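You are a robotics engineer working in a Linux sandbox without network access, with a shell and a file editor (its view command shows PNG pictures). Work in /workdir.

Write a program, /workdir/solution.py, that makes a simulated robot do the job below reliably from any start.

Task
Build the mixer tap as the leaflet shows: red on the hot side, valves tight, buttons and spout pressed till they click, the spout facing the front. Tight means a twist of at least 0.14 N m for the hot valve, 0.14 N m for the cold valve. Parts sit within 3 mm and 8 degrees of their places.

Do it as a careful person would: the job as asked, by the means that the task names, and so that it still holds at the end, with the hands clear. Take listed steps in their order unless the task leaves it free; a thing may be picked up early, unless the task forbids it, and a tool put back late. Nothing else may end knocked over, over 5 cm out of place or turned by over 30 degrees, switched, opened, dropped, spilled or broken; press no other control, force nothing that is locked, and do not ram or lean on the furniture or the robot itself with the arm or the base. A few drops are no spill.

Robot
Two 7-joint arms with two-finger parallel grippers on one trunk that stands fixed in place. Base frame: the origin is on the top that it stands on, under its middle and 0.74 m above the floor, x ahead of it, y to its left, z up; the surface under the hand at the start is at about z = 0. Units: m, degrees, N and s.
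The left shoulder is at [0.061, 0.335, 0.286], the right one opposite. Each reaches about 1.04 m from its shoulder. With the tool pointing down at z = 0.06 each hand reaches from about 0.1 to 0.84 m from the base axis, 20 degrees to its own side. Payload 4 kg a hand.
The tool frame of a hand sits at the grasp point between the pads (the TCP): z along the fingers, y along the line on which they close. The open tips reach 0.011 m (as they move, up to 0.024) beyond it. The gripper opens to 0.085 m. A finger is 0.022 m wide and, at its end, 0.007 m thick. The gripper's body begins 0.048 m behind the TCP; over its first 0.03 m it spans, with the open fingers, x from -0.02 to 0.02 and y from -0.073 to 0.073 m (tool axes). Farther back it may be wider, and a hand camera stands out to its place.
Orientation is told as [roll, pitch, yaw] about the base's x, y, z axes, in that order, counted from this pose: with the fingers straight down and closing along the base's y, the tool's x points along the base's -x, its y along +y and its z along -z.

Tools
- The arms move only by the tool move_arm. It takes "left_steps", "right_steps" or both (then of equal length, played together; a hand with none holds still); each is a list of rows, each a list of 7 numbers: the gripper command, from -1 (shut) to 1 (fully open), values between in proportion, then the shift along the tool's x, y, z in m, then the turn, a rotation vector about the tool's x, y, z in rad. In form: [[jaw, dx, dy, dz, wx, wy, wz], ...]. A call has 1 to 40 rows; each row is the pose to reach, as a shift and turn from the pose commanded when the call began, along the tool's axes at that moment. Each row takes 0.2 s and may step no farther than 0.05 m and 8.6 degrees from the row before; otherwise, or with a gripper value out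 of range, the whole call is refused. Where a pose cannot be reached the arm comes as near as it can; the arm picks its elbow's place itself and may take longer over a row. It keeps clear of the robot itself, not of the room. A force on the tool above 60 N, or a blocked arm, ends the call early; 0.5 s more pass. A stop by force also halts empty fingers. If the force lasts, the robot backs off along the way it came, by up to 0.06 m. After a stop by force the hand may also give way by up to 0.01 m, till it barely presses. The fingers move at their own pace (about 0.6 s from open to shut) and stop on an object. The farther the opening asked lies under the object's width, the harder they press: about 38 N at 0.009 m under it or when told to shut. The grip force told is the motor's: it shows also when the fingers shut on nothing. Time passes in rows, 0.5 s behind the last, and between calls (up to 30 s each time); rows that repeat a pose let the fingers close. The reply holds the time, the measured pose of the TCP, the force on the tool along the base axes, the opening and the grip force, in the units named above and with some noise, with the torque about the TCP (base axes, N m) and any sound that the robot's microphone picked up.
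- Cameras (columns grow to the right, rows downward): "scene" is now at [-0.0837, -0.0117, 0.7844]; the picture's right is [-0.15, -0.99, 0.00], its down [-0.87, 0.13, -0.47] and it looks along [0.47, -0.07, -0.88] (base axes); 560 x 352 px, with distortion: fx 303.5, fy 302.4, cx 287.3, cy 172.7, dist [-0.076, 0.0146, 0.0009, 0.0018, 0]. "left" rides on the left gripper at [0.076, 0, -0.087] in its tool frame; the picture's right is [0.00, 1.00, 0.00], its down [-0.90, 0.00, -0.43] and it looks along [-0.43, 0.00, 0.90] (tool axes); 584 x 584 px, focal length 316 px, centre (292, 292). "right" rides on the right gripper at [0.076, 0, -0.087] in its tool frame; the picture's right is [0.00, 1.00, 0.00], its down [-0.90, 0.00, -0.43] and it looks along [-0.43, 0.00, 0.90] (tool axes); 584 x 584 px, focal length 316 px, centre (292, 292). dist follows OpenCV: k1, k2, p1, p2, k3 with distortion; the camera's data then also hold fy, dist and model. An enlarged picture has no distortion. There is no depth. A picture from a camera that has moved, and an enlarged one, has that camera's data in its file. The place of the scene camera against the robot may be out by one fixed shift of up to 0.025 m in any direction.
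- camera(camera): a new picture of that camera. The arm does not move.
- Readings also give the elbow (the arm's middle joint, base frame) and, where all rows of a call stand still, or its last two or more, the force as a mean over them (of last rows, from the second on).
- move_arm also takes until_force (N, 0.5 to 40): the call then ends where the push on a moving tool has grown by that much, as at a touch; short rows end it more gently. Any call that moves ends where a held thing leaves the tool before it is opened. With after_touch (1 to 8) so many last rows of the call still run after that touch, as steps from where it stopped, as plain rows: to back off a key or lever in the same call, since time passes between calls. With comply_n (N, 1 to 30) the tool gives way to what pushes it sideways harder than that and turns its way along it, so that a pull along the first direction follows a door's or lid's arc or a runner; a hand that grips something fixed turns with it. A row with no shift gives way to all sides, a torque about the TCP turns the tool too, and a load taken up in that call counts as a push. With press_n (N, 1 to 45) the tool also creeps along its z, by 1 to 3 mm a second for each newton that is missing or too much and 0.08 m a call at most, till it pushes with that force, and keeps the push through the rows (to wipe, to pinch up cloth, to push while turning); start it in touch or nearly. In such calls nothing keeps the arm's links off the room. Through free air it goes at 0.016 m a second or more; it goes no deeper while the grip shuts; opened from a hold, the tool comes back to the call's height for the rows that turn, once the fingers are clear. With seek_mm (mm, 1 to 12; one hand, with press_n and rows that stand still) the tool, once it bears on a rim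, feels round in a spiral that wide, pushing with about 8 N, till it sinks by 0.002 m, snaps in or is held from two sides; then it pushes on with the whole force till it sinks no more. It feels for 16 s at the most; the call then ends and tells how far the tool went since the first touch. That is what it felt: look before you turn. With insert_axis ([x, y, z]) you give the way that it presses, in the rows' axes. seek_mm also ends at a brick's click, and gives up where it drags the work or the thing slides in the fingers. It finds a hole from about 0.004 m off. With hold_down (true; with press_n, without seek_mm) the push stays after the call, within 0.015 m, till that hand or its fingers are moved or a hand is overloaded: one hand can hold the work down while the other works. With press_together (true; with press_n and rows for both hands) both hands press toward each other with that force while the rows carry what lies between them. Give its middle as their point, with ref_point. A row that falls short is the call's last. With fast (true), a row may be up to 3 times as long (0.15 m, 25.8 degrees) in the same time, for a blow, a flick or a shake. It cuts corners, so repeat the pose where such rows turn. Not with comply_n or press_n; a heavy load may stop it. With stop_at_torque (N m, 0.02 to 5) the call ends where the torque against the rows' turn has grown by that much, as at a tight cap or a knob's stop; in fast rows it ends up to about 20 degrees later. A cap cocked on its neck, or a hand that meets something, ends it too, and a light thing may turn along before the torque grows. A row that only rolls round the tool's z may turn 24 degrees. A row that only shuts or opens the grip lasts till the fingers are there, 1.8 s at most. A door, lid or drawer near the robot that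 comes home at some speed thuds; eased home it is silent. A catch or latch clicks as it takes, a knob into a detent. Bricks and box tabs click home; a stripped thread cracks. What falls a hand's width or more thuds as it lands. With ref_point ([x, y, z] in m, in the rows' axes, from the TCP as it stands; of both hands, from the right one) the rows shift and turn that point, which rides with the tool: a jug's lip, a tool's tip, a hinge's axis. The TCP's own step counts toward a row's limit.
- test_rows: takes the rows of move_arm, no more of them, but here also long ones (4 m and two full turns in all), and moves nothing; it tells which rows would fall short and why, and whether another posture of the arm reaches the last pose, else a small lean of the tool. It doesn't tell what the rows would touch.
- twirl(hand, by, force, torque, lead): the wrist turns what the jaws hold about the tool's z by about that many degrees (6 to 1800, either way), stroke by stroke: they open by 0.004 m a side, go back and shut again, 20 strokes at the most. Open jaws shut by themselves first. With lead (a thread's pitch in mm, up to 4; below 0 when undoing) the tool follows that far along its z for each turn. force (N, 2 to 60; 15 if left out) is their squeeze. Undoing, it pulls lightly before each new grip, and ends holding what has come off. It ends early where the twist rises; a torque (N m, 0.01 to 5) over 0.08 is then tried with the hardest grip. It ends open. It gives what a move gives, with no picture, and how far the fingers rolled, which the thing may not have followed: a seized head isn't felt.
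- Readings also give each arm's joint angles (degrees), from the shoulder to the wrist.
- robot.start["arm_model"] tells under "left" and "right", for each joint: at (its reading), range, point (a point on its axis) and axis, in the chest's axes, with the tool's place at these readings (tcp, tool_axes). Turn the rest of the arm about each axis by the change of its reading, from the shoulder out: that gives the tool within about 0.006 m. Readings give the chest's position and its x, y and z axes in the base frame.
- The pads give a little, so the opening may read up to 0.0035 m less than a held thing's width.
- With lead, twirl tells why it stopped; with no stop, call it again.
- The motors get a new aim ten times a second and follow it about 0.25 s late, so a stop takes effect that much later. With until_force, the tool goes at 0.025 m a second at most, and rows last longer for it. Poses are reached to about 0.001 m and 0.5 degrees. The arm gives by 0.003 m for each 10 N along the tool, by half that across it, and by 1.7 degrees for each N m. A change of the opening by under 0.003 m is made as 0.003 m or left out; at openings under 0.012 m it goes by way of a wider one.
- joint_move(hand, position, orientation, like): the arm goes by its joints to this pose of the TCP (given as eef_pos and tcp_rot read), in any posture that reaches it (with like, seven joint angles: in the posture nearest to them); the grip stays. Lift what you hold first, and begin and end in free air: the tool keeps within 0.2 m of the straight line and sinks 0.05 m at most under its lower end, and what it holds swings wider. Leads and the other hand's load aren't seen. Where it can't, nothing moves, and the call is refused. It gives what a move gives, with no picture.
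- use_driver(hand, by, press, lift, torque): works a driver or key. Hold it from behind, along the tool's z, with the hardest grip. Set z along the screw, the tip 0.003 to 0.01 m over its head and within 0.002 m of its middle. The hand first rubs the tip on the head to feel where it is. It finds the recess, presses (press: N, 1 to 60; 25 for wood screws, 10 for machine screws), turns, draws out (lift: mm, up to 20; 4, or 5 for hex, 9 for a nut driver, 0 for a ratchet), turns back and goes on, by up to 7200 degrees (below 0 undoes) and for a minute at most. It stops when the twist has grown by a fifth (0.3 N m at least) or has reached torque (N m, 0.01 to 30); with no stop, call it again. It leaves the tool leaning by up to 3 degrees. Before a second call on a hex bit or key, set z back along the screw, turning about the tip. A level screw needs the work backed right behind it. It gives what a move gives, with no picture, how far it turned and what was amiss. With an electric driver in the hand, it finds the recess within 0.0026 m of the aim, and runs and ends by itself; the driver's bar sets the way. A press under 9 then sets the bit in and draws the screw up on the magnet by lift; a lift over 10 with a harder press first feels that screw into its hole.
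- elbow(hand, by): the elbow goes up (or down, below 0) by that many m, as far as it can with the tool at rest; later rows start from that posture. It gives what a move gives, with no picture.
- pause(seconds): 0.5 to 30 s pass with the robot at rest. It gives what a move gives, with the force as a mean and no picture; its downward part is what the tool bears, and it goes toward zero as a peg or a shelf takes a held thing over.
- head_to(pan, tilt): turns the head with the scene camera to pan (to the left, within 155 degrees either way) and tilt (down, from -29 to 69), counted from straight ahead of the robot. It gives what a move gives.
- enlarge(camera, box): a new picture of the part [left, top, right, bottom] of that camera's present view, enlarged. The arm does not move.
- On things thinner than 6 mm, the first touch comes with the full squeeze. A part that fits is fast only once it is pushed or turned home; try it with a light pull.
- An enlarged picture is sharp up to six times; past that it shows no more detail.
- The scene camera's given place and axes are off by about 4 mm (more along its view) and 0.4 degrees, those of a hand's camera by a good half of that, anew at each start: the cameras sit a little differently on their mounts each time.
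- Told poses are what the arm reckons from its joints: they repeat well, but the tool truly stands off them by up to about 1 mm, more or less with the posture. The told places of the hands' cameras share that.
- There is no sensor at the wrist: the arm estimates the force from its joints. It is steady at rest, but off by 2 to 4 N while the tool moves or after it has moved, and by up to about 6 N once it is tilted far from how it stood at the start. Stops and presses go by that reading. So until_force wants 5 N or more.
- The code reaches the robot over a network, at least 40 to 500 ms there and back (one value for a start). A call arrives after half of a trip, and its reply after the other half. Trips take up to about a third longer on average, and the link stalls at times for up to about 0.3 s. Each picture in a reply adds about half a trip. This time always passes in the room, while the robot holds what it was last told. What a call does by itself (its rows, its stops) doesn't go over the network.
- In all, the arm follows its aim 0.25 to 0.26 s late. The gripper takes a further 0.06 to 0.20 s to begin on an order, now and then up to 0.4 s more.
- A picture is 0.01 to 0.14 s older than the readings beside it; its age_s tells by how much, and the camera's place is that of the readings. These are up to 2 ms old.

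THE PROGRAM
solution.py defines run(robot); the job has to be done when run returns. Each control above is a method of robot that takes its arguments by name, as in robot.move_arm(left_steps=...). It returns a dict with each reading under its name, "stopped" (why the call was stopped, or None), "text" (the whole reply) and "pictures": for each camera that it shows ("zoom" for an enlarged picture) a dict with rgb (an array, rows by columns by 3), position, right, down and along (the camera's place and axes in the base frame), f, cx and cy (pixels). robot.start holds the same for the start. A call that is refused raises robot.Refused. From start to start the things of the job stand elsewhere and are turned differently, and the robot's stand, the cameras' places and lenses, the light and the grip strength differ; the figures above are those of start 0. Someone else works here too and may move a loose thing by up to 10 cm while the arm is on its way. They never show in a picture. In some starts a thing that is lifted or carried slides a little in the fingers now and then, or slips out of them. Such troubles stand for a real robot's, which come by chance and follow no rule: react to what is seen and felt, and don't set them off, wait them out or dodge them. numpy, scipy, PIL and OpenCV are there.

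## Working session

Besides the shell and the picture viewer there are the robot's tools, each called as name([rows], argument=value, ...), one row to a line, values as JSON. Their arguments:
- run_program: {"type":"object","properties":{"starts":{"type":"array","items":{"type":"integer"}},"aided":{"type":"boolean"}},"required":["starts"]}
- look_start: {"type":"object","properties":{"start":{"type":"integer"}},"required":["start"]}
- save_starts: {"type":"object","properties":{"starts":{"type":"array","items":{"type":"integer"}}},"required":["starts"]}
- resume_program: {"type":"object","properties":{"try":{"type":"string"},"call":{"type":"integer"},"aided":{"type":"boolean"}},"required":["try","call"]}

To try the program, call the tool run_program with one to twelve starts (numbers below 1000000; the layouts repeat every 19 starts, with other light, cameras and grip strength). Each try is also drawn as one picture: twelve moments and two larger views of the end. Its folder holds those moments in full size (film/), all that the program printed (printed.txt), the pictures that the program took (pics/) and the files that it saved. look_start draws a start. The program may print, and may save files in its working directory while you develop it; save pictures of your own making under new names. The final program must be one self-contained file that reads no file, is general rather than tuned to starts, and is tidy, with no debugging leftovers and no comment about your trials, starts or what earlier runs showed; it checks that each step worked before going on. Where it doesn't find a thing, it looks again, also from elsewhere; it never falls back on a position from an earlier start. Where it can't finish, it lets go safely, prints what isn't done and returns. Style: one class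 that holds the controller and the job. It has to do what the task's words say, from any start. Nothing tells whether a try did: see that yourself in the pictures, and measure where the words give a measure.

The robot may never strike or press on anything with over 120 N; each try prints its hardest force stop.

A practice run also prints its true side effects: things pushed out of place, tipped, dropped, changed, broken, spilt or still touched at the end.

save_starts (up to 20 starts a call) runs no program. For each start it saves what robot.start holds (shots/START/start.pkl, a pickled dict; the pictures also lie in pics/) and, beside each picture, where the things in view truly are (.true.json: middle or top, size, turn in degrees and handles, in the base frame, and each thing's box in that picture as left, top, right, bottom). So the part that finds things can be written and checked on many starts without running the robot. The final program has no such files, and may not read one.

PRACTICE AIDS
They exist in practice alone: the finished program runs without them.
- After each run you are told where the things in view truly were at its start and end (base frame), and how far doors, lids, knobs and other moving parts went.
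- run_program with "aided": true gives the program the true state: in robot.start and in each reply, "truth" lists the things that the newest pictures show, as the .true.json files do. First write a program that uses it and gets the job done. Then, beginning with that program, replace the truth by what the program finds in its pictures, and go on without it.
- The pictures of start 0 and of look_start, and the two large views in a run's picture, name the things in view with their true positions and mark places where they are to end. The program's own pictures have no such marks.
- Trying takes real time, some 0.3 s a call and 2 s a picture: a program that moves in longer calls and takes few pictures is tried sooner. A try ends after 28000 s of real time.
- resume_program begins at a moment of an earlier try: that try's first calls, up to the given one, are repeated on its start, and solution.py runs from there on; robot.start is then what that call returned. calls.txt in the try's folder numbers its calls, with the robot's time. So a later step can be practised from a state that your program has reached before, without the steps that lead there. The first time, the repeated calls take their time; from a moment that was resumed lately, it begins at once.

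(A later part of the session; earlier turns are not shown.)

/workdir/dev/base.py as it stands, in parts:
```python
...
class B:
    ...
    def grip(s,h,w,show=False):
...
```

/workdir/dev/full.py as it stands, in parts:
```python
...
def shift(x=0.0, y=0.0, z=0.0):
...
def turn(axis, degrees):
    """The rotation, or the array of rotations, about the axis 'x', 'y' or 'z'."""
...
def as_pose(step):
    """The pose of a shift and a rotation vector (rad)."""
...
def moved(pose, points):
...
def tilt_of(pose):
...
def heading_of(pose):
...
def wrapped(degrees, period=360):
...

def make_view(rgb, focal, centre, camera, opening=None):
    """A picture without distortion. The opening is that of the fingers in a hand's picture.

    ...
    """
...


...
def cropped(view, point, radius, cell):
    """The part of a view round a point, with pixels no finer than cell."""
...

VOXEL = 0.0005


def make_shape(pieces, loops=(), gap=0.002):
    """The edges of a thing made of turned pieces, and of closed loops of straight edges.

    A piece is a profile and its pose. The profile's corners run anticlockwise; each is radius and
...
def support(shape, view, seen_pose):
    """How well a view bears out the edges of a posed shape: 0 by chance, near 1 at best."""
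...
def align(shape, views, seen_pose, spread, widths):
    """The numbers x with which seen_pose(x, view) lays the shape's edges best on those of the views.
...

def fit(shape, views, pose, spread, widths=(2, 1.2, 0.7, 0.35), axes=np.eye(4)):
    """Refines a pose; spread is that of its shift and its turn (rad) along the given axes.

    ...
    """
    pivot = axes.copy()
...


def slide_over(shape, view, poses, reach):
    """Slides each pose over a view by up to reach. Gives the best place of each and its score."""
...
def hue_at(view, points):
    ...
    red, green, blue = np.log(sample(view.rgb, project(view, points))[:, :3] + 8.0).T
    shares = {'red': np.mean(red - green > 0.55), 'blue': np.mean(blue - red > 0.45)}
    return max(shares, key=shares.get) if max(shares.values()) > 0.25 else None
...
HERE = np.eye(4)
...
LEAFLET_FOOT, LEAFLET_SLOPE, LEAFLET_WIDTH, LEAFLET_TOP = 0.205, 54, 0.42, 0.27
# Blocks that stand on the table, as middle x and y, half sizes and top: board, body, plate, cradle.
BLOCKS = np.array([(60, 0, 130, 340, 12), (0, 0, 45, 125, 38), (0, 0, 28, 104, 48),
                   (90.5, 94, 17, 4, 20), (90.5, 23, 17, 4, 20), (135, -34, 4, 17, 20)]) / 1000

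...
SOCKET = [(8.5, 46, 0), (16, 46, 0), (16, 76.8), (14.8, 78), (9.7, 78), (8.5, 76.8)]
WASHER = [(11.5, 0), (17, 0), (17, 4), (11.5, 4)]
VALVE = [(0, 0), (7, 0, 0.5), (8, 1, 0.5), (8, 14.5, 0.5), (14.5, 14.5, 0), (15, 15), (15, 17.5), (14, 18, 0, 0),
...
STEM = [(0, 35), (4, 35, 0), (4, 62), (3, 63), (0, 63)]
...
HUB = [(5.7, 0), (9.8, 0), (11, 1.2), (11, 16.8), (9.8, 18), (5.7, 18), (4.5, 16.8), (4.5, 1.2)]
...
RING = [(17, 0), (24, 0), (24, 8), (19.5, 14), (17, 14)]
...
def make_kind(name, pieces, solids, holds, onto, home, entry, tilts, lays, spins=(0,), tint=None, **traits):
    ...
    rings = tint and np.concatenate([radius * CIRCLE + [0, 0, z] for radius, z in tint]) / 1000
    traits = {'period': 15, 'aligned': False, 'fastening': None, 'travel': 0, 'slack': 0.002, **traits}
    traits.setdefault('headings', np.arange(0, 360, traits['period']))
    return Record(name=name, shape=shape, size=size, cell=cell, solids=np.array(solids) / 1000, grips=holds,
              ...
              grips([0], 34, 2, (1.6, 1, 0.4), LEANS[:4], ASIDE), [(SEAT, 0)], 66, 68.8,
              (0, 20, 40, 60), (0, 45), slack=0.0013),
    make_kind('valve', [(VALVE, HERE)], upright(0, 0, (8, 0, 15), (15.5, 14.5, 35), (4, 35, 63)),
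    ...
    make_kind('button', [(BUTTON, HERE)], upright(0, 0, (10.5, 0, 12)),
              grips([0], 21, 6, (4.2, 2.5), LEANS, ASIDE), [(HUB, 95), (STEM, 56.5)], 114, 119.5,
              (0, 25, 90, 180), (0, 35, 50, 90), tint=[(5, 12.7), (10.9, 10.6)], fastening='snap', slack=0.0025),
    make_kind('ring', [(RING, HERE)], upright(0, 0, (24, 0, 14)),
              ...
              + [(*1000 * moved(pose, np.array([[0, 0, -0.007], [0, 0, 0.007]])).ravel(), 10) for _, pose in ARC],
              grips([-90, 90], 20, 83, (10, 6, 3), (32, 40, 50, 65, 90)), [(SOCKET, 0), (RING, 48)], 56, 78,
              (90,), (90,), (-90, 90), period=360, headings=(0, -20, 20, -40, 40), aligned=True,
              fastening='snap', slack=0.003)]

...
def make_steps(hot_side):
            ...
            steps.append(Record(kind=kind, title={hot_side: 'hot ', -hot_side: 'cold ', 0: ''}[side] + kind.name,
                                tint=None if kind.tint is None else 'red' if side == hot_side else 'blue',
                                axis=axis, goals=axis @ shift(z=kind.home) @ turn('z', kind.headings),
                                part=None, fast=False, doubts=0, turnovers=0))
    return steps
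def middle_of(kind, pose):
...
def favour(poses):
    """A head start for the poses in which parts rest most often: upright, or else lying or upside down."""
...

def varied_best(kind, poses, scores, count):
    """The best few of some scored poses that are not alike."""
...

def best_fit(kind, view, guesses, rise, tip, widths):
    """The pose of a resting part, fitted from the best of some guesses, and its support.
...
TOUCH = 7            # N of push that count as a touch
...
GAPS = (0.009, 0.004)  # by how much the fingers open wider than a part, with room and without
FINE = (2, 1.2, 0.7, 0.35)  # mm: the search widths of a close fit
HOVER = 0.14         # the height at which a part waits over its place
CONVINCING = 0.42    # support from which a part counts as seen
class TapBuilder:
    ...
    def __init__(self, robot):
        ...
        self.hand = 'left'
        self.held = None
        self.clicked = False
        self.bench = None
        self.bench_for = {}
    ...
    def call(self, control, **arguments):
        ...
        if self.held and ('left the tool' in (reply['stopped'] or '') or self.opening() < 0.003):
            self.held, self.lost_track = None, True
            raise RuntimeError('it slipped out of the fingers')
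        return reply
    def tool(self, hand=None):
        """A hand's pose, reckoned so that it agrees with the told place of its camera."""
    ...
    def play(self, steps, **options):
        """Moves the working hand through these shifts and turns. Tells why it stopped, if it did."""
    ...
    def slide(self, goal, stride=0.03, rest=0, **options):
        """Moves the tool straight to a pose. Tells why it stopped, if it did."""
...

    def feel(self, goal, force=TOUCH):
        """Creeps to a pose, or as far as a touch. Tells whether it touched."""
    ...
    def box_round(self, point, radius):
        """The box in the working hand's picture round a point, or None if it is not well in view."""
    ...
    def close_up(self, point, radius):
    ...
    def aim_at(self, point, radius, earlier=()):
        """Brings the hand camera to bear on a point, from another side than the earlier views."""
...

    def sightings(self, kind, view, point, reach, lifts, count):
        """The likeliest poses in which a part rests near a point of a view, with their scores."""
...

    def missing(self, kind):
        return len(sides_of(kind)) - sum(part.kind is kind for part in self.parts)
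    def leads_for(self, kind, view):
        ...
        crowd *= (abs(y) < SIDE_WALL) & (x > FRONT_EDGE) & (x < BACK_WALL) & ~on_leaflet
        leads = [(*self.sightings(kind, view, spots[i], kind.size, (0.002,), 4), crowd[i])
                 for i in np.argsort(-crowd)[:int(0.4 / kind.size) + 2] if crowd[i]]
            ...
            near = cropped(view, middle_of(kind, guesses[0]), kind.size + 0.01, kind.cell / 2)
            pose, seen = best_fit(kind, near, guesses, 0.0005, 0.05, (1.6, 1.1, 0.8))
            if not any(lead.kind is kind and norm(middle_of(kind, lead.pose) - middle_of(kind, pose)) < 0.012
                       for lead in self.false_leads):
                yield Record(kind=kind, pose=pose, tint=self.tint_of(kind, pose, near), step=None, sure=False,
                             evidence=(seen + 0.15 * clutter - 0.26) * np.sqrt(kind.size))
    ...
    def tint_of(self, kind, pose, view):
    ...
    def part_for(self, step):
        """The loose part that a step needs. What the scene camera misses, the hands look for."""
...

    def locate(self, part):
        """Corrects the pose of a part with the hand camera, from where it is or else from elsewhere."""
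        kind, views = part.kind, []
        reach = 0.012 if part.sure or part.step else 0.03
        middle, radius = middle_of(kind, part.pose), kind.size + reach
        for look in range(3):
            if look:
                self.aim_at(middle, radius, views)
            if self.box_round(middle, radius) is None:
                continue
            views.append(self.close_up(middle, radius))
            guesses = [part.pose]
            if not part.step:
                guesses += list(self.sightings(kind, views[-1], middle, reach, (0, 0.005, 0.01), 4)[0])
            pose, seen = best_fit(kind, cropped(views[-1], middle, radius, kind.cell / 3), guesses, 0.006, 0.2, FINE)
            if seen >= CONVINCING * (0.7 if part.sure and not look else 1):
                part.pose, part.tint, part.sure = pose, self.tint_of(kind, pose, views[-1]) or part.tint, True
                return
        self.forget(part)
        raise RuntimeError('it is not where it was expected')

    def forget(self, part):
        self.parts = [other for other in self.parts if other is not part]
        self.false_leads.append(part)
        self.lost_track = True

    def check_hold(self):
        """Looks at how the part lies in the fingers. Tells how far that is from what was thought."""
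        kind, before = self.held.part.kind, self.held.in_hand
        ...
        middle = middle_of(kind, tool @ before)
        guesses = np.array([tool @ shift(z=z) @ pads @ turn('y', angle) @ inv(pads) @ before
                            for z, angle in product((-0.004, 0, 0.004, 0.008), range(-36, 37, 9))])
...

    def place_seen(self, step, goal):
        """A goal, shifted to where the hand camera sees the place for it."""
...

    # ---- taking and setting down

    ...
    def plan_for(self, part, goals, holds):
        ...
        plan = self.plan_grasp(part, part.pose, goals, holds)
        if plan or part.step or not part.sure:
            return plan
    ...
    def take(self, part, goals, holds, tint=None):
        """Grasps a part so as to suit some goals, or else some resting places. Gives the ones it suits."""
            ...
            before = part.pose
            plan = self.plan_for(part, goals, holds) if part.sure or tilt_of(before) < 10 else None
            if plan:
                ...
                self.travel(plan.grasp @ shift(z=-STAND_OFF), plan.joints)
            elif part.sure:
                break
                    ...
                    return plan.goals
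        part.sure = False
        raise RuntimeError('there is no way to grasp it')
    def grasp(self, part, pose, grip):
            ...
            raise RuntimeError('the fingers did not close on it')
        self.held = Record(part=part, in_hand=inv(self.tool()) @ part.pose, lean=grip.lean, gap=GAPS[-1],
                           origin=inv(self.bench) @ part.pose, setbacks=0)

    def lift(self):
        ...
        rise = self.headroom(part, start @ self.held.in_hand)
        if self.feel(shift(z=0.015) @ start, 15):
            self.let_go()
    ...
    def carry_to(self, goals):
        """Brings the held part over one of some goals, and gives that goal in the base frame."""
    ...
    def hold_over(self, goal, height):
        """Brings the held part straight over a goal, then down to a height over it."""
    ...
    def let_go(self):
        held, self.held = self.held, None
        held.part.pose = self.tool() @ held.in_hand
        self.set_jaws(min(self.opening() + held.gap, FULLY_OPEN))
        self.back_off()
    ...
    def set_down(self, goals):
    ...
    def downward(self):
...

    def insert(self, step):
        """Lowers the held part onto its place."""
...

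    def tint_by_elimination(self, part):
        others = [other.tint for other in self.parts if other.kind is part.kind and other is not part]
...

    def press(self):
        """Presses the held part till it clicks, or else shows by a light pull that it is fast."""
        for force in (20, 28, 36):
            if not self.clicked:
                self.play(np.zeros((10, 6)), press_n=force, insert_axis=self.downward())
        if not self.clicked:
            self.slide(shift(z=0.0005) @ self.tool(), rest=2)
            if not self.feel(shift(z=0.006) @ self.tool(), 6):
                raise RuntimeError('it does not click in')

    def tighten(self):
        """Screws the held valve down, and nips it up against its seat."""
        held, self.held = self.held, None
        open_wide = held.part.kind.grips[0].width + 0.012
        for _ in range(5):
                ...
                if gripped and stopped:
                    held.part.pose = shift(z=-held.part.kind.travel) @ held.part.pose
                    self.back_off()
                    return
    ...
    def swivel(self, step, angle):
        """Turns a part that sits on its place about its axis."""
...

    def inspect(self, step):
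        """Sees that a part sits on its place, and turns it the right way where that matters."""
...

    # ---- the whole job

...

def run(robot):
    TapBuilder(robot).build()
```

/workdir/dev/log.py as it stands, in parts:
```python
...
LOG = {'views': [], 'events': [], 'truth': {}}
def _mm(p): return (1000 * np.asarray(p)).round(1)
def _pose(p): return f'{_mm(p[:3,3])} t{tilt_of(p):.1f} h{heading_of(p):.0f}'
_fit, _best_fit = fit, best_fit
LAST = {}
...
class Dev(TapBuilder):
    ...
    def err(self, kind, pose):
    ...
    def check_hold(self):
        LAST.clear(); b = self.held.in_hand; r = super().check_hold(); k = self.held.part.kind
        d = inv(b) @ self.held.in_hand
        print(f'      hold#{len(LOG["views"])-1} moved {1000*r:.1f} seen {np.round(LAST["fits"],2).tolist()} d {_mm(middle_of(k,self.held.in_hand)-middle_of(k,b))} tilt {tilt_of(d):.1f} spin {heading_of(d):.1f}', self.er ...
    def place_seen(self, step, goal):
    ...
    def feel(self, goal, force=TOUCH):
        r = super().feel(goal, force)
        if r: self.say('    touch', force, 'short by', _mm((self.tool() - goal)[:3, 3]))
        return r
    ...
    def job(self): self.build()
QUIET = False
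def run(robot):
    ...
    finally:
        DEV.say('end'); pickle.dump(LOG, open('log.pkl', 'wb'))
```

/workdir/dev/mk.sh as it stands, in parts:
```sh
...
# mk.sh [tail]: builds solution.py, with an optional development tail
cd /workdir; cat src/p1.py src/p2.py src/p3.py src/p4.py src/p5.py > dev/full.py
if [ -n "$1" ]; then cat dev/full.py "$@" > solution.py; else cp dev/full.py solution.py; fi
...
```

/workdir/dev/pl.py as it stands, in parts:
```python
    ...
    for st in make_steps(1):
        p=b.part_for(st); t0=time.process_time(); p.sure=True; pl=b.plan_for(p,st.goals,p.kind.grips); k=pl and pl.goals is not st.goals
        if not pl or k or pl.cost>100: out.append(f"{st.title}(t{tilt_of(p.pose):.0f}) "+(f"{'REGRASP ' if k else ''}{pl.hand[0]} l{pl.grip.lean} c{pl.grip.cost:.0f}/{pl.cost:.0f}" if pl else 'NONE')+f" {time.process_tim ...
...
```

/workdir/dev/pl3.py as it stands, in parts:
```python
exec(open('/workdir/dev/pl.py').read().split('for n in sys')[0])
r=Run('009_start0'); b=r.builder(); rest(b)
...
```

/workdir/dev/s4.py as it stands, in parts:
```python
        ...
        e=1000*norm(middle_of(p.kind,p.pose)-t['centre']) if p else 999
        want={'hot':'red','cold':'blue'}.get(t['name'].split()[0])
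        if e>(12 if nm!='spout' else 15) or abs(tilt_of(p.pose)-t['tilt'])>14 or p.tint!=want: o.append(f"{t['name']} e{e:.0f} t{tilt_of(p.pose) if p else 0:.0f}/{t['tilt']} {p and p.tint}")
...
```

View /workdir/v/a.png

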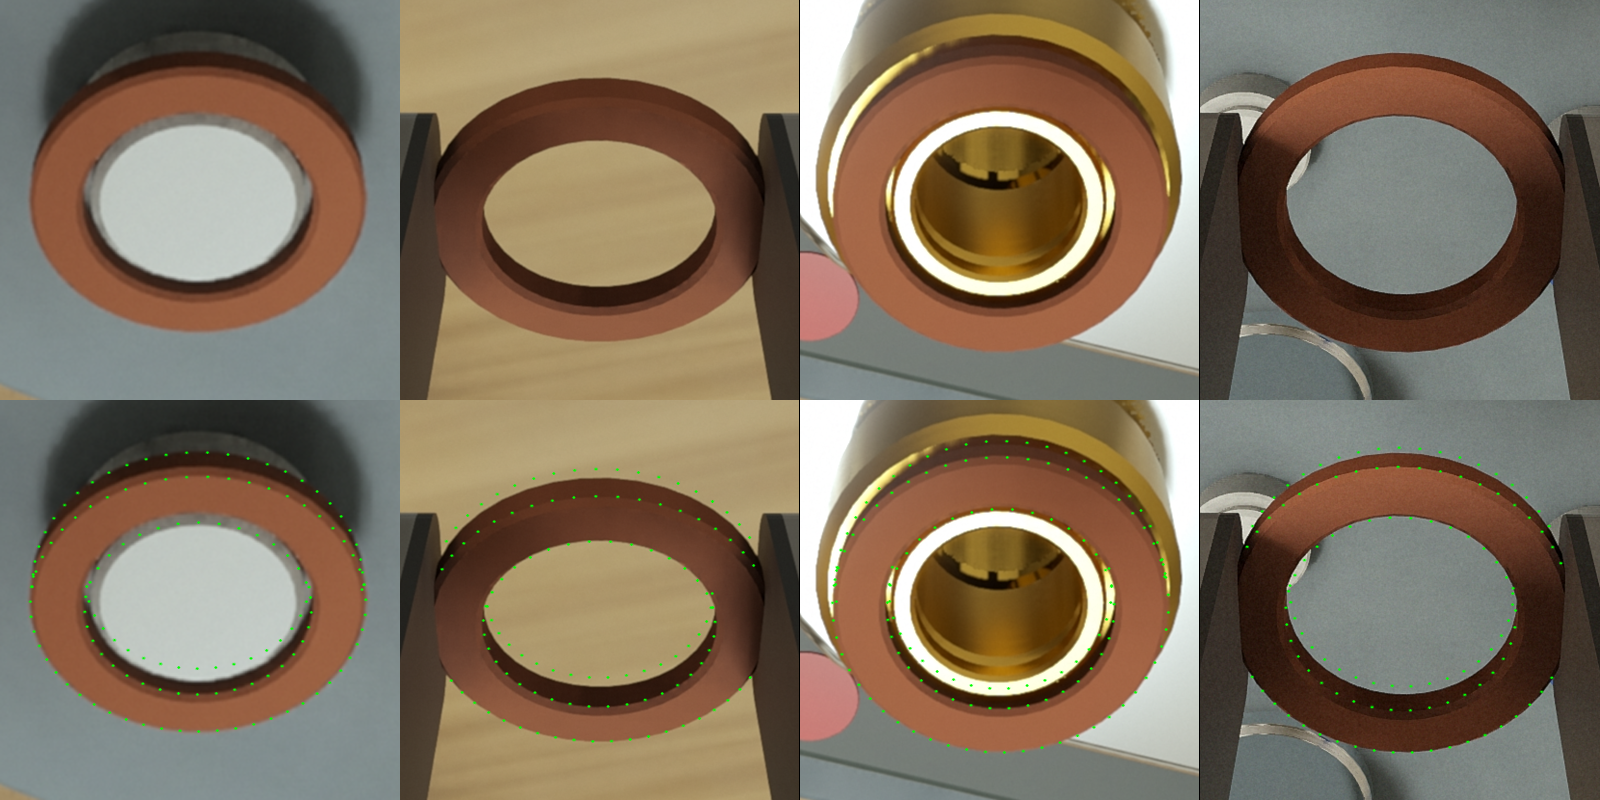

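```bash
cd /workdir; python3 - <<'E'
def sub(s,a,b,n=1):
    assert s.count(a)>=1,a
    return s.replace(a,b)
def cut(s,a,b,new):
    i=s.index(a); j=s.index(b,i) if b else len(s); return s[:i]+new+s[j:]
s=open('src/p2.py').read()
s=cut(s,"def fit(shape","def slide_over",'''def fit(shape, views, pose, spread, widths=FINE):
    """Refines a pose; spread is that of its shift and its turn (rad). Gives the pose and its support in each view.

    The shape may look a little larger or smaller than drawn, so its size tells its distance only roughly.
    """
    pivot = shift(*moved(pose, shape.middle)[0])
    local = inv(pivot) @ pose
    seen_pivot = {id(view): inv(view.camera) @ pivot for view in views}

    def seen_pose(x, view):
        return seen_pivot[id(view)] @ as_pose(x) @ np.diag([1 + x[6]] * 3 + [1]) @ local

    x = align(shape, views, seen_pose, [*spread, 0.008], widths)
    return pivot @ as_pose(x) @ local, [support(shape, view, seen_pose(x, view)) for view in views]


''')
s=sub(s,"VOXEL = 0.0005\n\n\n","")
s=sub(s,"\ndef make_view(","\nVOXEL = 0.0005\nFINE = (2, 1.2, 0.7, 0.35)  # mm: the search widths of a close fit\n\n\ndef make_view(")
s=sub(s,"np.mean(red - green > 0.55)","np.mean(red - green > 0.42)")
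open('src/p2.py','w').write(s)

s=open('src/p3.py').read()
s=sub(s,"WASHER = [(11.5, 0), (17, 0), (17, 4), (11.5, 4)]","WASHER = [(12.2, 0, 0.3), (16.3, 0, 0.3), (17, 0.7), (17, 3.3), (16.3, 4, 0.5), (12.2, 4, 0.5), (11.5, 3.3), (11.5, 0.7)]")
s=sub(s,"""# Blocks that stand on the table, as middle x and y, half sizes and top: board, body, plate, cradle.
""","""# Blocks that stand on the table, as middle x and y, half sizes and top: board, body, its plate, the spout's
# cradle, and the rests of washers and valves.
""")
s=sub(s,"(135, -34, 4, 17, 20)]) / 1000","""(135, -34, 4, 17, 20),
                   (-25, 185, 10.5, 10.5, 21), (-25, -185, 10.5, 10.5, 21), (50, 185, 8, 8, 14.5), (50, -185, 8, 8, 14.5)]) / 1000""")
s=sub(s,"(0, 20, 40, 60), (0, 45), slack=0.0013)","(0, 20, 40, 60), (0, 45), tint=[(14.5, 4.7)], colours=('red', 'red'), slack=0.0015)")
s=sub(s,"'slack': 0.002, **traits}","'slack': 0.002,\n              'colours': ('red', 'blue') if tint else (None, None), **traits}")
s=sub(s,"tint=None if kind.tint is None else 'red' if side == hot_side else 'blue',","tint=kind.colours[side != hot_side],")
s=sub(s,"part=None, fast=False, doubts=0, turnovers=0))","part=None, fast=False, turnovers=0))")
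s=cut(s,"def best_fit(",None,'''def best_fit(kind, views, guesses, rise, tip, widths=FINE, floor=None):
    """The pose of a resting part, fitted from the best of some guesses, and its support in the last view.

    rise and tip tell how far off its height and its tilt (rad) may be. A part that nearly stands
    upright is taken to do so, and to stand on the floor if it is near it.
    """
    def fitted(guess, height, tilt):
        new, supports = fit(kind.shape, views, guess, [0.006, 0.006, height, tilt, tilt, 0.2], widths)
        return Record(pose=new, seen=supports[-1], merit=np.mean(supports))

    best = max((fitted(guess, rise, tip) for guess in guesses), key=lambda found: found.merit + favour(found.pose))
    if tilt_of(best.pose) < 10:
        level = shift(*middle_of(kind, best.pose)) @ turn('z', heading_of(best.pose)) @ shift(*-kind.shape.middle)
        sink = floor(moved(level, kind.shape.hull)).max() - level[2, 3] if floor else np.inf
        if abs(sink) < 0.006:
            ray = middle_of(kind, level) - views[-1].camera[:3, 3]
            level, rise = shift(*sink * ray / ray[2]) @ level, 0.0003
        level = fitted(level, rise, 1e-6)
        if level.merit > best.merit - 0.05:
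            best = level
    return best.pose, best.seen
''')
open('src/p3.py','w').write(s)

s=open('src/p4.py').read()
s=sub(s,"FINE = (2, 1.2, 0.7, 0.35)  # mm: the search widths of a close fit\n","")
s=sub(s,"""            self.held, self.lost_track = None, True
""","""            self.slipped, self.held, self.lost_track = self.held.part, None, True
""")
s=sub(s,"        self.held = None\n","        self.held = None\n        self.slipped = None\n")
open('src/p4.py','w').write(s)

s=open('src/p5.py').read()
s=cut(s,"    def sightings(","    def missing(",'''    def sightings(self, kind, view, point, reach, lifts, aloft=False):
        """The likeliest poses of a part near a point of a view, with their scores.

        The part is tried at these lifts over the floor or, if aloft, over the point.
        """
        poses = shift(*point - self.bench[:3, 3]) @ self.bench @ kind.rests @ shift(*-kind.shape.middle)
        hulls, ray = moved(poses, kind.shape.hull), view.camera[:3, 3] - point
        rises = np.add.outer(lifts, (self.floor(hulls) - hulls[..., 2]).max(1) * (not aloft))
        poses = np.tile(poses, (len(lifts), 1, 1))
        poses[:, :3, 3] += np.outer(rises, ray / ray[2])
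        near = cropped(view, point, kind.size + reach, kind.cell)
        poses, scores = slide_over(kind.shape, near, poses, reach)
        return varied_best(poses, scores * (1 + favour(poses)), 4)

''')
s=sub(s,"kind.size, (0.002,), 4), crowd[i])","kind.size, (0.002,)), crowd[i])")
s=sub(s,"best_fit(kind, near, guesses, 0.0005, 0.05, (1.6, 1.1, 0.8))","best_fit(kind, [near], guesses, 0.0005, 0.05, (1.6, 1.1, 0.8), self.floor)")
s=sub(s,"step=None, sure=False,","step=None, views={},")
s=cut(s,"    def locate(self","    def forget(",'''    def locate(self, part):
        """Corrects the pose of a part with the hand camera, from where it is or else from elsewhere."""
        kind, tried, floor = part.kind, [], None if part.step else self.floor
        reach = 0.012 if part.views or part.step else 0.03
        middle, radius = middle_of(kind, part.pose), kind.size + reach
        for look in range(3):
            if look:
                self.aim_at(middle, radius, tried)
            if self.box_round(middle, radius) is None:
                continue
            view = cropped(self.close_up(middle, radius), middle, radius, kind.cell / 3)
            tried.append(view)
            aloft = part.pose[2, 3] > 0.04
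            guesses = [part.pose, *self.sightings(kind, view, middle, reach, (0, 0.005, 0.01), aloft)[0]]
            pose, seen = best_fit(kind, [view], guesses, 0.004, 0.2, floor=floor)
            tint = self.tint_of(kind, pose, view)
            if seen < CONVINCING * (0.7 if part.views and not look else 1) or kind.name == 'washer' and not tint:
                continue
            views = [*part.views.get(self.hand, [])[-2:], view]
            if len(views) > 1:
                common, common_seen = best_fit(kind, views, [part.pose, pose], 0.004, 0.2, floor=floor)
                pose, views = (common, views) if common_seen > 0.75 * seen else (pose, [view])
            part.pose, part.tint, part.views = pose, tint or part.tint, {self.hand: views}
            return
        self.forget(part)
        raise RuntimeError('it is not where it was expected')

''')
s=sub(s,'''        self.false_leads.append(part)
        self.lost_track = True
''','''        self.false_leads.append(part)
        self.lost_track = True
        if part.step:
            part.step.part = None
''')
s=cut(s,"        guesses = np.array([tool @ shift(z=z) @ pads","    # ---- taking and setting down",'''        slid = np.array([tool @ shift(z=z) @ pads @ turn('y', angle) @ inv(pads) @ before
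                         for z, angle in product((-0.004, 0, 0.004, 0.008), range(-36, 37, 9))])
        coarse, near = (cropped(view, middle, kind.size + 0.008, kind.cell / fine) for fine in (1, 3))
        guesses = [tool @ self.held.as_taken, *varied_best(*slide_over(kind.shape, coarse, slid, 0.006), 3)[0]]
        fits = [fit(kind.shape, [near], guess, [0.0007, 0.0007, 0.002, 0.05, 0.05, 0.05]) for guess in guesses]
        pose, (seen,) = max(fits, key=lambda result: result[1][0] + 0.05 * (result is fits[0]))
        if seen >= 0.8 * CONVINCING:
            self.held.in_hand = inv(tool) @ pose
            self.held.part.tint = self.tint_of(kind, pose, view) or self.held.part.tint
        return norm(moved(before, kind.shape.hull) - moved(self.held.in_hand, kind.shape.hull), axis=1).max()

    def check_place(self, step):
        """Looks at the place for a step. Tells by what shift the tap is off, and takes that into account."""
        place = self.bench @ step.axis
        middle = moved(place, step.kind.place.middle)[0]
        if self.box_round(middle, 0.04) is None:
            return HERE
        view = cropped(self.close_up(middle, 0.04), middle, 0.04, 0.00025)
        pose, (seen,) = fit(step.kind.place, [view], place, [0.002, 0.002, 0.0002, 1e-6, 1e-6, 1e-6])
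        offset = shift(*(pose - place)[:2, 3]) if seen >= CONVINCING else HERE
        self.bench = self.bench_for[self.hand] = offset @ self.bench
        return offset

''')
s=sub(s,"if plan or part.step or not part.sure:","if plan or part.step or not part.views:")
s=sub(s,"if part.sure or tilt_of(before) < 10 else None","if part.views or tilt_of(before) < 10 else None")
s=sub(s,"elif part.sure:","elif part.views:")
s=sub(s,"part.sure = False","part.views = {}")
s=sub(s,"""        self.held = Record(part=part, in_hand=inv(self.tool()) @ part.pose, lean=grip.lean, gap=GAPS[-1],
""","""        in_hand = inv(self.tool()) @ part.pose
        self.held = Record(part=part, in_hand=in_hand, as_taken=in_hand, lean=grip.lean, gap=GAPS[-1],
""")
s=sub(s,"if self.feel(shift(z=0.015) @ start, 15):","if self.feel(shift(z=0.015) @ start, 12):")
s=cut(s,"    def insert(self","    def tint_by_elimination",'''    def gap_over(self, goal):
        return (self.tool() @ self.held.in_hand - goal)[2, 3]

    def insert(self, step):
        """Lowers the held part onto its place."""
        kind, part = step.kind, self.held.part
        goal = self.carry_to(step.goals)
        goal = self.check_place(step) @ goal
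        if self.tint_by_elimination(part) != step.tint:
            self.held.setbacks += 2
            raise RuntimeError('its colour does not show it to be the right one')
        for _ in range(3):
            self.hold_over(goal, kind.entry - kind.home + 0.006)
            if self.check_hold() < 0.0008:
                break
        self.clicked = False
        self.feel(shift(z=-0.004 - kind.travel) @ goal @ inv(self.held.in_hand))
        if self.gap_over(goal) > kind.slack:
            self.feel(shift(z=-0.004 - self.gap_over(goal)) @ self.tool(), TOUCH + 2)
        if self.gap_over(goal) > kind.slack:
            self.play(np.zeros((5, 6)), press_n=10, seek_mm=3, insert_axis=self.downward())
        if self.gap_over(goal) > kind.slack:
            raise RuntimeError('it does not go onto its place')
        step.part, step.fast, part.step = part, not kind.fastening, step

''')
s=cut(s,"    def press(self","    def tighten(",'''    def press(self):
        """Presses the held part till it clicks, or else shows by a light pull that it is fast."""
        part = self.held.part
        for force in (20, 28, 36):
            if not self.clicked:
                self.play(np.zeros((10, 6)), press_n=force, insert_axis=self.downward())
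        if not self.clicked:
            self.slide(shift(z=0.0005) @ self.tool(), rest=2)
            if not self.feel(shift(z=0.006) @ self.tool(), 6):
                part.step.part, part.step = None, None
                raise RuntimeError('it does not click in')
        self.let_go()

''')
s=sub(s,"""                    held.part.pose = shift(z=-held.part.kind.travel) @ held.part.pose
""","""                    held.part.pose = shift(z=-held.part.kind.travel) @ pose
""")
s=sub(s,"""        held, self.held = self.held, None
        open_wide =""","""        held, self.held = self.held, None
        pose = held.part.pose = self.tool() @ held.in_hand
        open_wide =""")
s=cut(s,"    def inspect(self","    # ---- the whole job",'''    def sits(self, step):
        """Whether a step's part was last seen on its place."""
        kind, offset = step.kind, inv(self.bench @ step.goals[0]) @ step.part.pose
        depth = offset[2, 3] + kind.travel
        return (norm(middle_of(kind, turn('z', -heading_of(offset)) @ offset)[:2] - kind.shape.middle[:2]) < 0.0025
                and tilt_of(offset) < 4.5 and -kind.slack < depth < kind.slack + kind.travel * (not step.fast)
                and step.part.tint in (step.tint, None))

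    def inspect(self, step):
        """Sees that a part sits on its place, in doubt from more sides."""
        part = step.part
        for look in range(3):
            if look:
                self.aim_at(middle_of(step.kind, part.pose), step.kind.size + 0.012, part.views[self.hand])
            self.locate(part)
            if self.sits(step):
                return
        part.step = step.part = None
        raise RuntimeError('it does not sit on its place')

    def look_after_slip(self, step):
        """Sees whether a part that slipped has fallen onto its place."""
        part, self.slipped = self.slipped, None
        part.pose, part.views = self.bench @ step.goals[0], {}
        if not part.step:
            step.part, step.fast, part.step = part, not step.kind.fastening, step
        self.aim_at(middle_of(step.kind, part.pose), step.kind.size + 0.012)
        self.lost_track = False
        self.inspect(step)

    def fetch(self, step):
        """Takes up the part for a step. One that lies awkwardly is first laid down in a better way."""
        while not self.held:
            goals = self.take(self.part_for(step), step.goals, step.kind.grips, step.tint)
            self.lift()
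            if goals is not step.goals:
                self.set_down(goals)
                step.turnovers += 1
                if step.turnovers % 3 == 0:
                    raise RuntimeError('it does not come to lie so that it can be fitted')

    def fasten(self, step):
        threaded = step.kind.fastening == 'thread'
        if self.held and threaded and self.held.lean:
            self.let_go()
        if not self.held:
            self.clicked = False
            self.take(step.part, step.goals, [grip for grip in step.kind.grips if not (threaded and grip.lean)])
        self.tighten() if threaded else self.press()
        step.fast = True

    def install(self, step):
        """Does what is left to do of one step."""
        if self.slipped:
            self.look_after_slip(step)
        if not step.part:
            self.fetch(step)
            self.insert(step)
        if not step.fast:
            self.fasten(step)
        if self.held:
            self.let_go()
        for _ in range(4):
            self.inspect(step)
            askew = wrapped(heading_of(inv(self.bench) @ step.part.pose), step.kind.period)
            if not step.kind.aligned or abs(askew) < 4:
                return
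            self.swivel(step, -askew)
        raise RuntimeError('it does not stay turned the right way')

''')
open('src/p5.py','w').write(s)
s=open('src/p3.py').read()
s=sub(s,"def varied_best(kind, poses","def varied_best(poses")
s=sub(s,"[(HUB, 95), (STEM, 56.5)], 114, 119.5,","[(HUB, 95), (STEM, 56.5)], 115.5, 119.5,")
s=sub(s,"fastening='snap', slack=0.0025)","fastening='snap', travel=0.0015, slack=0.0025)")
s=sub(s,"[(SOCKET, 0), (RING, 48)], 56, 78,","[(SOCKET, 0), (RING, 48)], 58, 78,")
s=sub(s,"fastening='snap', slack=0.003)","fastening='snap', travel=0.002, slack=0.003)")
open('src/p3.py','w').write(s)

s=open('dev/log.py').read()
s=cut(s,"def best_fit(","def fit(",'''def best_fit(kind, views, guesses, rise, tip, *a, **k):
    pose, seen = _best_fit(kind, views, guesses, rise, tip, *a, **k)
    if rise > 0.001:
        print(f'      look#{len(LOG["views"])-1}x{len(views)} {kind.name} seen {seen:.2f} {_pose(pose)}', DEV.err(kind, pose)); LOG['views'][-1]['found'] = (kind.name, pose, seen)
    return pose, seen
''')
s=cut(s,"    def place_seen","    def feel(",'''    def check_place(self, step):
        LAST.clear(); g = super().check_place(step); print(f'      place#{len(LOG["views"])-1}', np.round(LAST.get('fits', []), 2).tolist(), _mm(g[:2, 3]))
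        LOG['views'][-1]['place'] = (step.kind.name, self.bench @ step.axis); return g
    def gap_over(self, goal):
        g = super().gap_over(goal)
        if LAST.get('gap') != g: print(f'      gap {1000*g:.1f}', _mm((self.tool() @ self.held.in_hand - goal)[:2, 3]), self.readings[self.hand + '_ft_force'])
        LAST['gap'] = g; return g
''')
s=sub(s,"        d = inv(b) @ self.held.in_hand\n","        d = inv(b) @ self.held.in_hand; LOG['views'][-1]['found'] = (k.name, self.tool() @ self.held.in_hand, max(LAST['fits']))\n")
s=sub(s,"if r: self.say('    touch'","if r and traceback.extract_stack()[-2].name != 'insert': self.say('    touch'")
s=sub(s,"QUIET = False","QUIET = True")
s=sub(s,"def run(robot):\n    global DEV\n","def run(robot):\n    global DEV\n    import sys; sys.stdout = Tee(sys.stdout)\n")
s=sub(s,"        DEV.say('end'); pickle","        DEV.say('end'); open('log.txt', 'w').write(''.join(sys.stdout.lines)); sys.stdout = sys.stdout.out; pickle")
s=sub(s,"QUIET = True\n",'''QUIET = True
class Tee:
    def __init__(self, out): self.out, self.lines, self.line = out, [], ''
    def flush(self): pass
    def write(self, text):
        self.lines.append(text); self.line += text
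        if self.line.endswith('\\n'):
            if self.line[0] not in '[ ' or self.line.endswith('] end\\n'): self.out.write(self.line)
            self.line = ''
''')
open('dev/log.py','w').write(s)
s=open('dev/pl.py').read(); s=s.replace("p.sure=True","p.views={1:1}"); open('dev/pl.py','w').write(s)
E
dev/mk.sh dev/log.py; bash dev/s4.sh; python3 -m pyflakes dev/full.py 2>&1 | head
```

```text
009_start0 14s ['fibre washer e3 t0/0 red', 'fibre washer e2 t0/0 red']
009_start1 11s ['fibre washer e2 t0/0 red', 'valve cover e13 t84/90 None', 'fibre washer e1 t0/0 red', 'valve cover e16 t0/0 None']
009_start10 10s ['fibre washer e1 t0/0 red', 'fibre washer e3 t0/0 red']
009_start16 7s ['fibre washer e0 t0/0 red', 'fibre washer e2 t0/0 red']
010_start2 13s ['fibre washer e2 t0/0 red', 'cross handle e13 t16/13 None', 'fibre washer e2 t0/0 red', 'cross handle e34 t44/37 None']
010_start3 11s ['fibre washer e2 t0/0 red', 'fibre washer e0 t0/0 red', 'valve cover e8 t0/22 None']
010_start4 10s ['fibre washer e3 t0/0 red', 'fibre washer e1 t0/0 red']
010_start7 10s ['fibre washer e2 t0/0 red', 'fibre washer e1 t0/0 red']
010_start13 13s ['fibre washer e3 t0/0 red', 'fibre washer e1 t0/0 red']
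010_start14 11s ['fibre washer e1 t0/0 red', 'fibre washer e2 t0/0 red']
010_start15 15s ['fibre washer e1 t0/0 red', 'fibre washer e2 t0/0 red']
010_start17 9s ['fibre washer e2 t0/0 red', 'fibre washer e0 t0/0 red']
python3.13: No module named pyflakes
```

```bash
cd /workdir; sed -i "s/want={'hot':'red','cold':'blue'}/want={'hot':'red','cold':'blue','fibre':'red'}/" dev/s4.py
```

```text
(no output)
```

run_program(starts=[8,0,16], aided=true)

```text
start 8: the program ran to its end; ended at 867 s after 355 calls; force stops 0; side effects: none; picture: runs/012_start8/film.png
truly, at the start (base frame, m): fibre washer middle [0.29, 0.275, 0.023], turned -90.0 degrees; valve cover middle [0.362, 0.367, 0.036], turned -51.0 degrees; cross handle middle [0.472, 0.426, 0.021], turned -80.0 degrees; fibre washer middle [0.29, -0.095, 0.023], turned -90.0 degrees; valve cover middle [0.298, -0.17, 0.036], turned -177.0 degrees; cross handle middle [0.471, -0.242, 0.021], turned 64.0 degrees; spout ring middle [0.468, -0.025, 0.019], turned 83.0 degrees; hot valve middle [0.365, 0.275, 0.046], turned -90.0 degrees; hot button middle [0.453, 0.328, 0.018], turned -98.0 degrees; cold valve middle [0.365, -0.095, 0.046], turned -90.0 degrees; cold button middle [0.463, -0.143, 0.018], turned 33.0 degrees; spout middle [0.45, 0.137, 0.03], turned 20.0 degrees; tap leaflet middle [0.631, 0.117, 0.133], turned -91.0 degrees; tap body middle [0.315, 0.09, 0.045], turned -90.0 degrees; tap parts board middle [0.375, 0.09, 0.014], turned -90.0 degrees
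truly, at the end (base frame, m): fibre washer middle [0.315, 0.166, 0.068], turned -107.0 degrees; valve cover middle [0.363, 0.368, 0.036], turned -49.0 degrees; cross handle middle [0.472, 0.426, 0.021], turned -80.0 degrees; fibre washer middle [0.314, 0.013, 0.068], turned -90.0 degrees; valve cover middle [0.298, -0.17, 0.036], turned -177.0 degrees; cross handle middle [0.471, -0.242, 0.021], turned 64.0 degrees; spout ring middle [0.468, -0.025, 0.019], turned 83.0 degrees; hot valve middle [0.315, 0.166, 0.088], turned -86.0 degrees; hot button middle [0.453, 0.328, 0.018], turned -98.0 degrees; cold valve middle [0.315, 0.014, 0.088], turned -90.0 degrees; cold button middle [0.463, -0.143, 0.018], turned 33.0 degrees; spout middle [0.45, 0.137, 0.03], turned 19.0 degrees; tap body middle [0.315, 0.09, 0.045], turned -90.0 degrees; tap leaflet middle [0.631, 0.117, 0.133], turned -91.0 degrees; tap parts board middle [0.375, 0.09, 0.014], turned -90.0 degrees
hot washer: it cannot be set down as it is held
hot washer: it cannot be set down as it is held
hot washer: it does not go onto its place
hot washer: it cannot be set down as it is held
hot cover: it does not go onto its place
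hot cover: it does not go onto its place
hot cover: it does not go onto its place
hot cover: it does not go onto its place
hot cover: it does not go onto its place
hot cover: it does not go onto its place
hot cover: it does not go onto its place
hot cover: it does not go onto its place
Not done: hot cover, cold cover, cold handle, hot handle, hot button, cold button, ring, spout.
[ 866.6 c355 cpu31] end

start 0: the program ran to its end; ended at 948 s after 407 calls; force stops 0; side effects: none; picture: runs/012_start0/film.png
truly, at the start (base frame, m): fibre washer middle [0.24, 0.175, 0.023], turned -90.0 degrees; valve cover middle [0.336, 0.346, 0.031], turned -148.0 degrees; cross handle middle [0.454, 0.337, 0.016], turned -164.0 degrees; fibre washer middle [0.24, -0.195, 0.023], turned -90.0 degrees; valve cover middle [0.222, -0.347, 0.036], turned 136.0 degrees; cross handle middle [0.309, -0.346, 0.021], turned -36.0 degrees; spout ring middle [0.434, -0.128, 0.019], turned -75.0 degrees; hot valve middle [0.315, 0.175, 0.046], turned -90.0 degrees; hot button middle [0.405, 0.219, 0.018], turned 5.0 degrees; cold valve middle [0.315, -0.195, 0.046], turned -90.0 degrees; cold button middle [0.405, -0.27, 0.018], turned -90.0 degrees; spout middle [0.4, 0.037, 0.03], turned 20.0 degrees; tap leaflet middle [0.6, -0.028, 0.133], turned -90.0 degrees; tap parts board middle [0.325, -0.01, 0.014], turned -90.0 degrees; tap body middle [0.265, -0.01, 0.045], turned -90.0 degrees
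truly, at the end (base frame, m): fibre washer middle [0.265, 0.065, 0.068], turned -120.0 degrees; valve cover middle [0.541, 0.303, 0.023], turned -135.0 degrees; cross handle middle [0.455, 0.338, 0.015], turned -164.0 degrees; fibre washer middle [0.264, -0.087, 0.068], turned -75.0 degrees; valve cover middle [0.222, -0.347, 0.036], turned 136.0 degrees; cross handle middle [0.309, -0.346, 0.021], turned -36.0 degrees; spout ring middle [0.434, -0.128, 0.019], turned -75.0 degrees; hot valve middle [0.265, 0.066, 0.088], turned -88.0 degrees; hot button middle [0.405, 0.219, 0.018], turned 5.0 degrees; cold valve middle [0.265, -0.086, 0.088], turned -90.0 degrees; cold button middle [0.405, -0.27, 0.018], turned -90.0 degrees; spout middle [0.4, 0.037, 0.03], turned 19.0 degrees
hot cover: it does not go onto its place
hot cover: it does not go onto its place
hot cover: it does not go onto its place
hot cover: it does not go onto its place
hot cover: it does not sit on its place
hot cover: it does not go onto its place
hot cover: it does not go onto its place
hot cover: it does not go onto its place
Not done: hot cover, cold cover, cold handle, hot handle, hot button, cold button, ring, spout.
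[ 948.2 c407 cpu44] end

start 16: the program ran to its end; ended at 553 s after 230 calls; force stops 0; side effects: none; picture: runs/012_start16/film.png
truly, at the start (base frame, m): fibre washer middle [0.24, 0.175, 0.023], turned -90.0 degrees; valve cover middle [0.512, 0.307, 0.023], turned -96.0 degrees; cross handle middle [0.312, 0.292, 0.021], turned -45.0 degrees; fibre washer middle [0.24, -0.195, 0.023], turned -90.0 degrees; valve cover middle [0.142, -0.298, 0.023], turned -83.0 degrees; cross handle middle [0.325, -0.285, 0.021], turned -70.0 degrees; spout ring middle [0.352, -0.133, 0.019], turned 180.0 degrees; hot valve middle [0.315, 0.175, 0.046], turned -90.0 degrees; hot button middle [0.405, 0.25, 0.018], turned -90.0 degrees; cold valve middle [0.315, -0.195, 0.046], turned -90.0 degrees; cold button middle [0.405, -0.27, 0.018], turned -90.0 degrees; spout middle [0.4, 0.037, 0.03], turned 20.0 degrees; tap body middle [0.265, -0.01, 0.045], turned -90.0 degrees; tap parts board middle [0.325, -0.01, 0.014], turned -90.0 degrees; tap leaflet middle [0.585, -0.058, 0.133], turned -93.0 degrees
truly, at the end (base frame, m): fibre washer middle [0.265, 0.066, 0.068], turned -118.0 degrees; valve cover middle [0.497, 0.315, 0.023], turned -95.0 degrees; cross handle middle [0.312, 0.292, 0.021], turned -45.0 degrees; fibre washer middle [0.265, -0.085, 0.068], turned -60.0 degrees; valve cover middle [0.142, -0.298, 0.023], turned -83.0 degrees; cross handle middle [0.325, -0.285, 0.021], turned -70.0 degrees; spout ring middle [0.352, -0.133, 0.019], turned 179.0 degrees; hot valve middle [0.265, 0.066, 0.088], turned -90.0 degrees; hot button middle [0.405, 0.25, 0.018], turned -90.0 degrees; cold valve middle [0.265, -0.086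, 0.088], turned -88.0 degrees; cold button middle [0.405, -0.27, 0.018], turned -90.0 degrees; spout middle [0.4, 0.037, 0.03], turned 19.0 degrees
hot cover: there is no free way for the arm
hot cover: there is no free way for the arm
hot cover: there is no free way for the arm
hot cover: there is no free way for the arm
hot cover: there is no free way for the arm
hot cover: there is no free way for the arm
hot cover: there is no free way for the arm
hot cover: there is no free way for the arm
Not done: hot cover, cold cover, cold handle, hot handle, hot button, cold button, ring, spout.
[ 553.1 c230 cpu35] end
```

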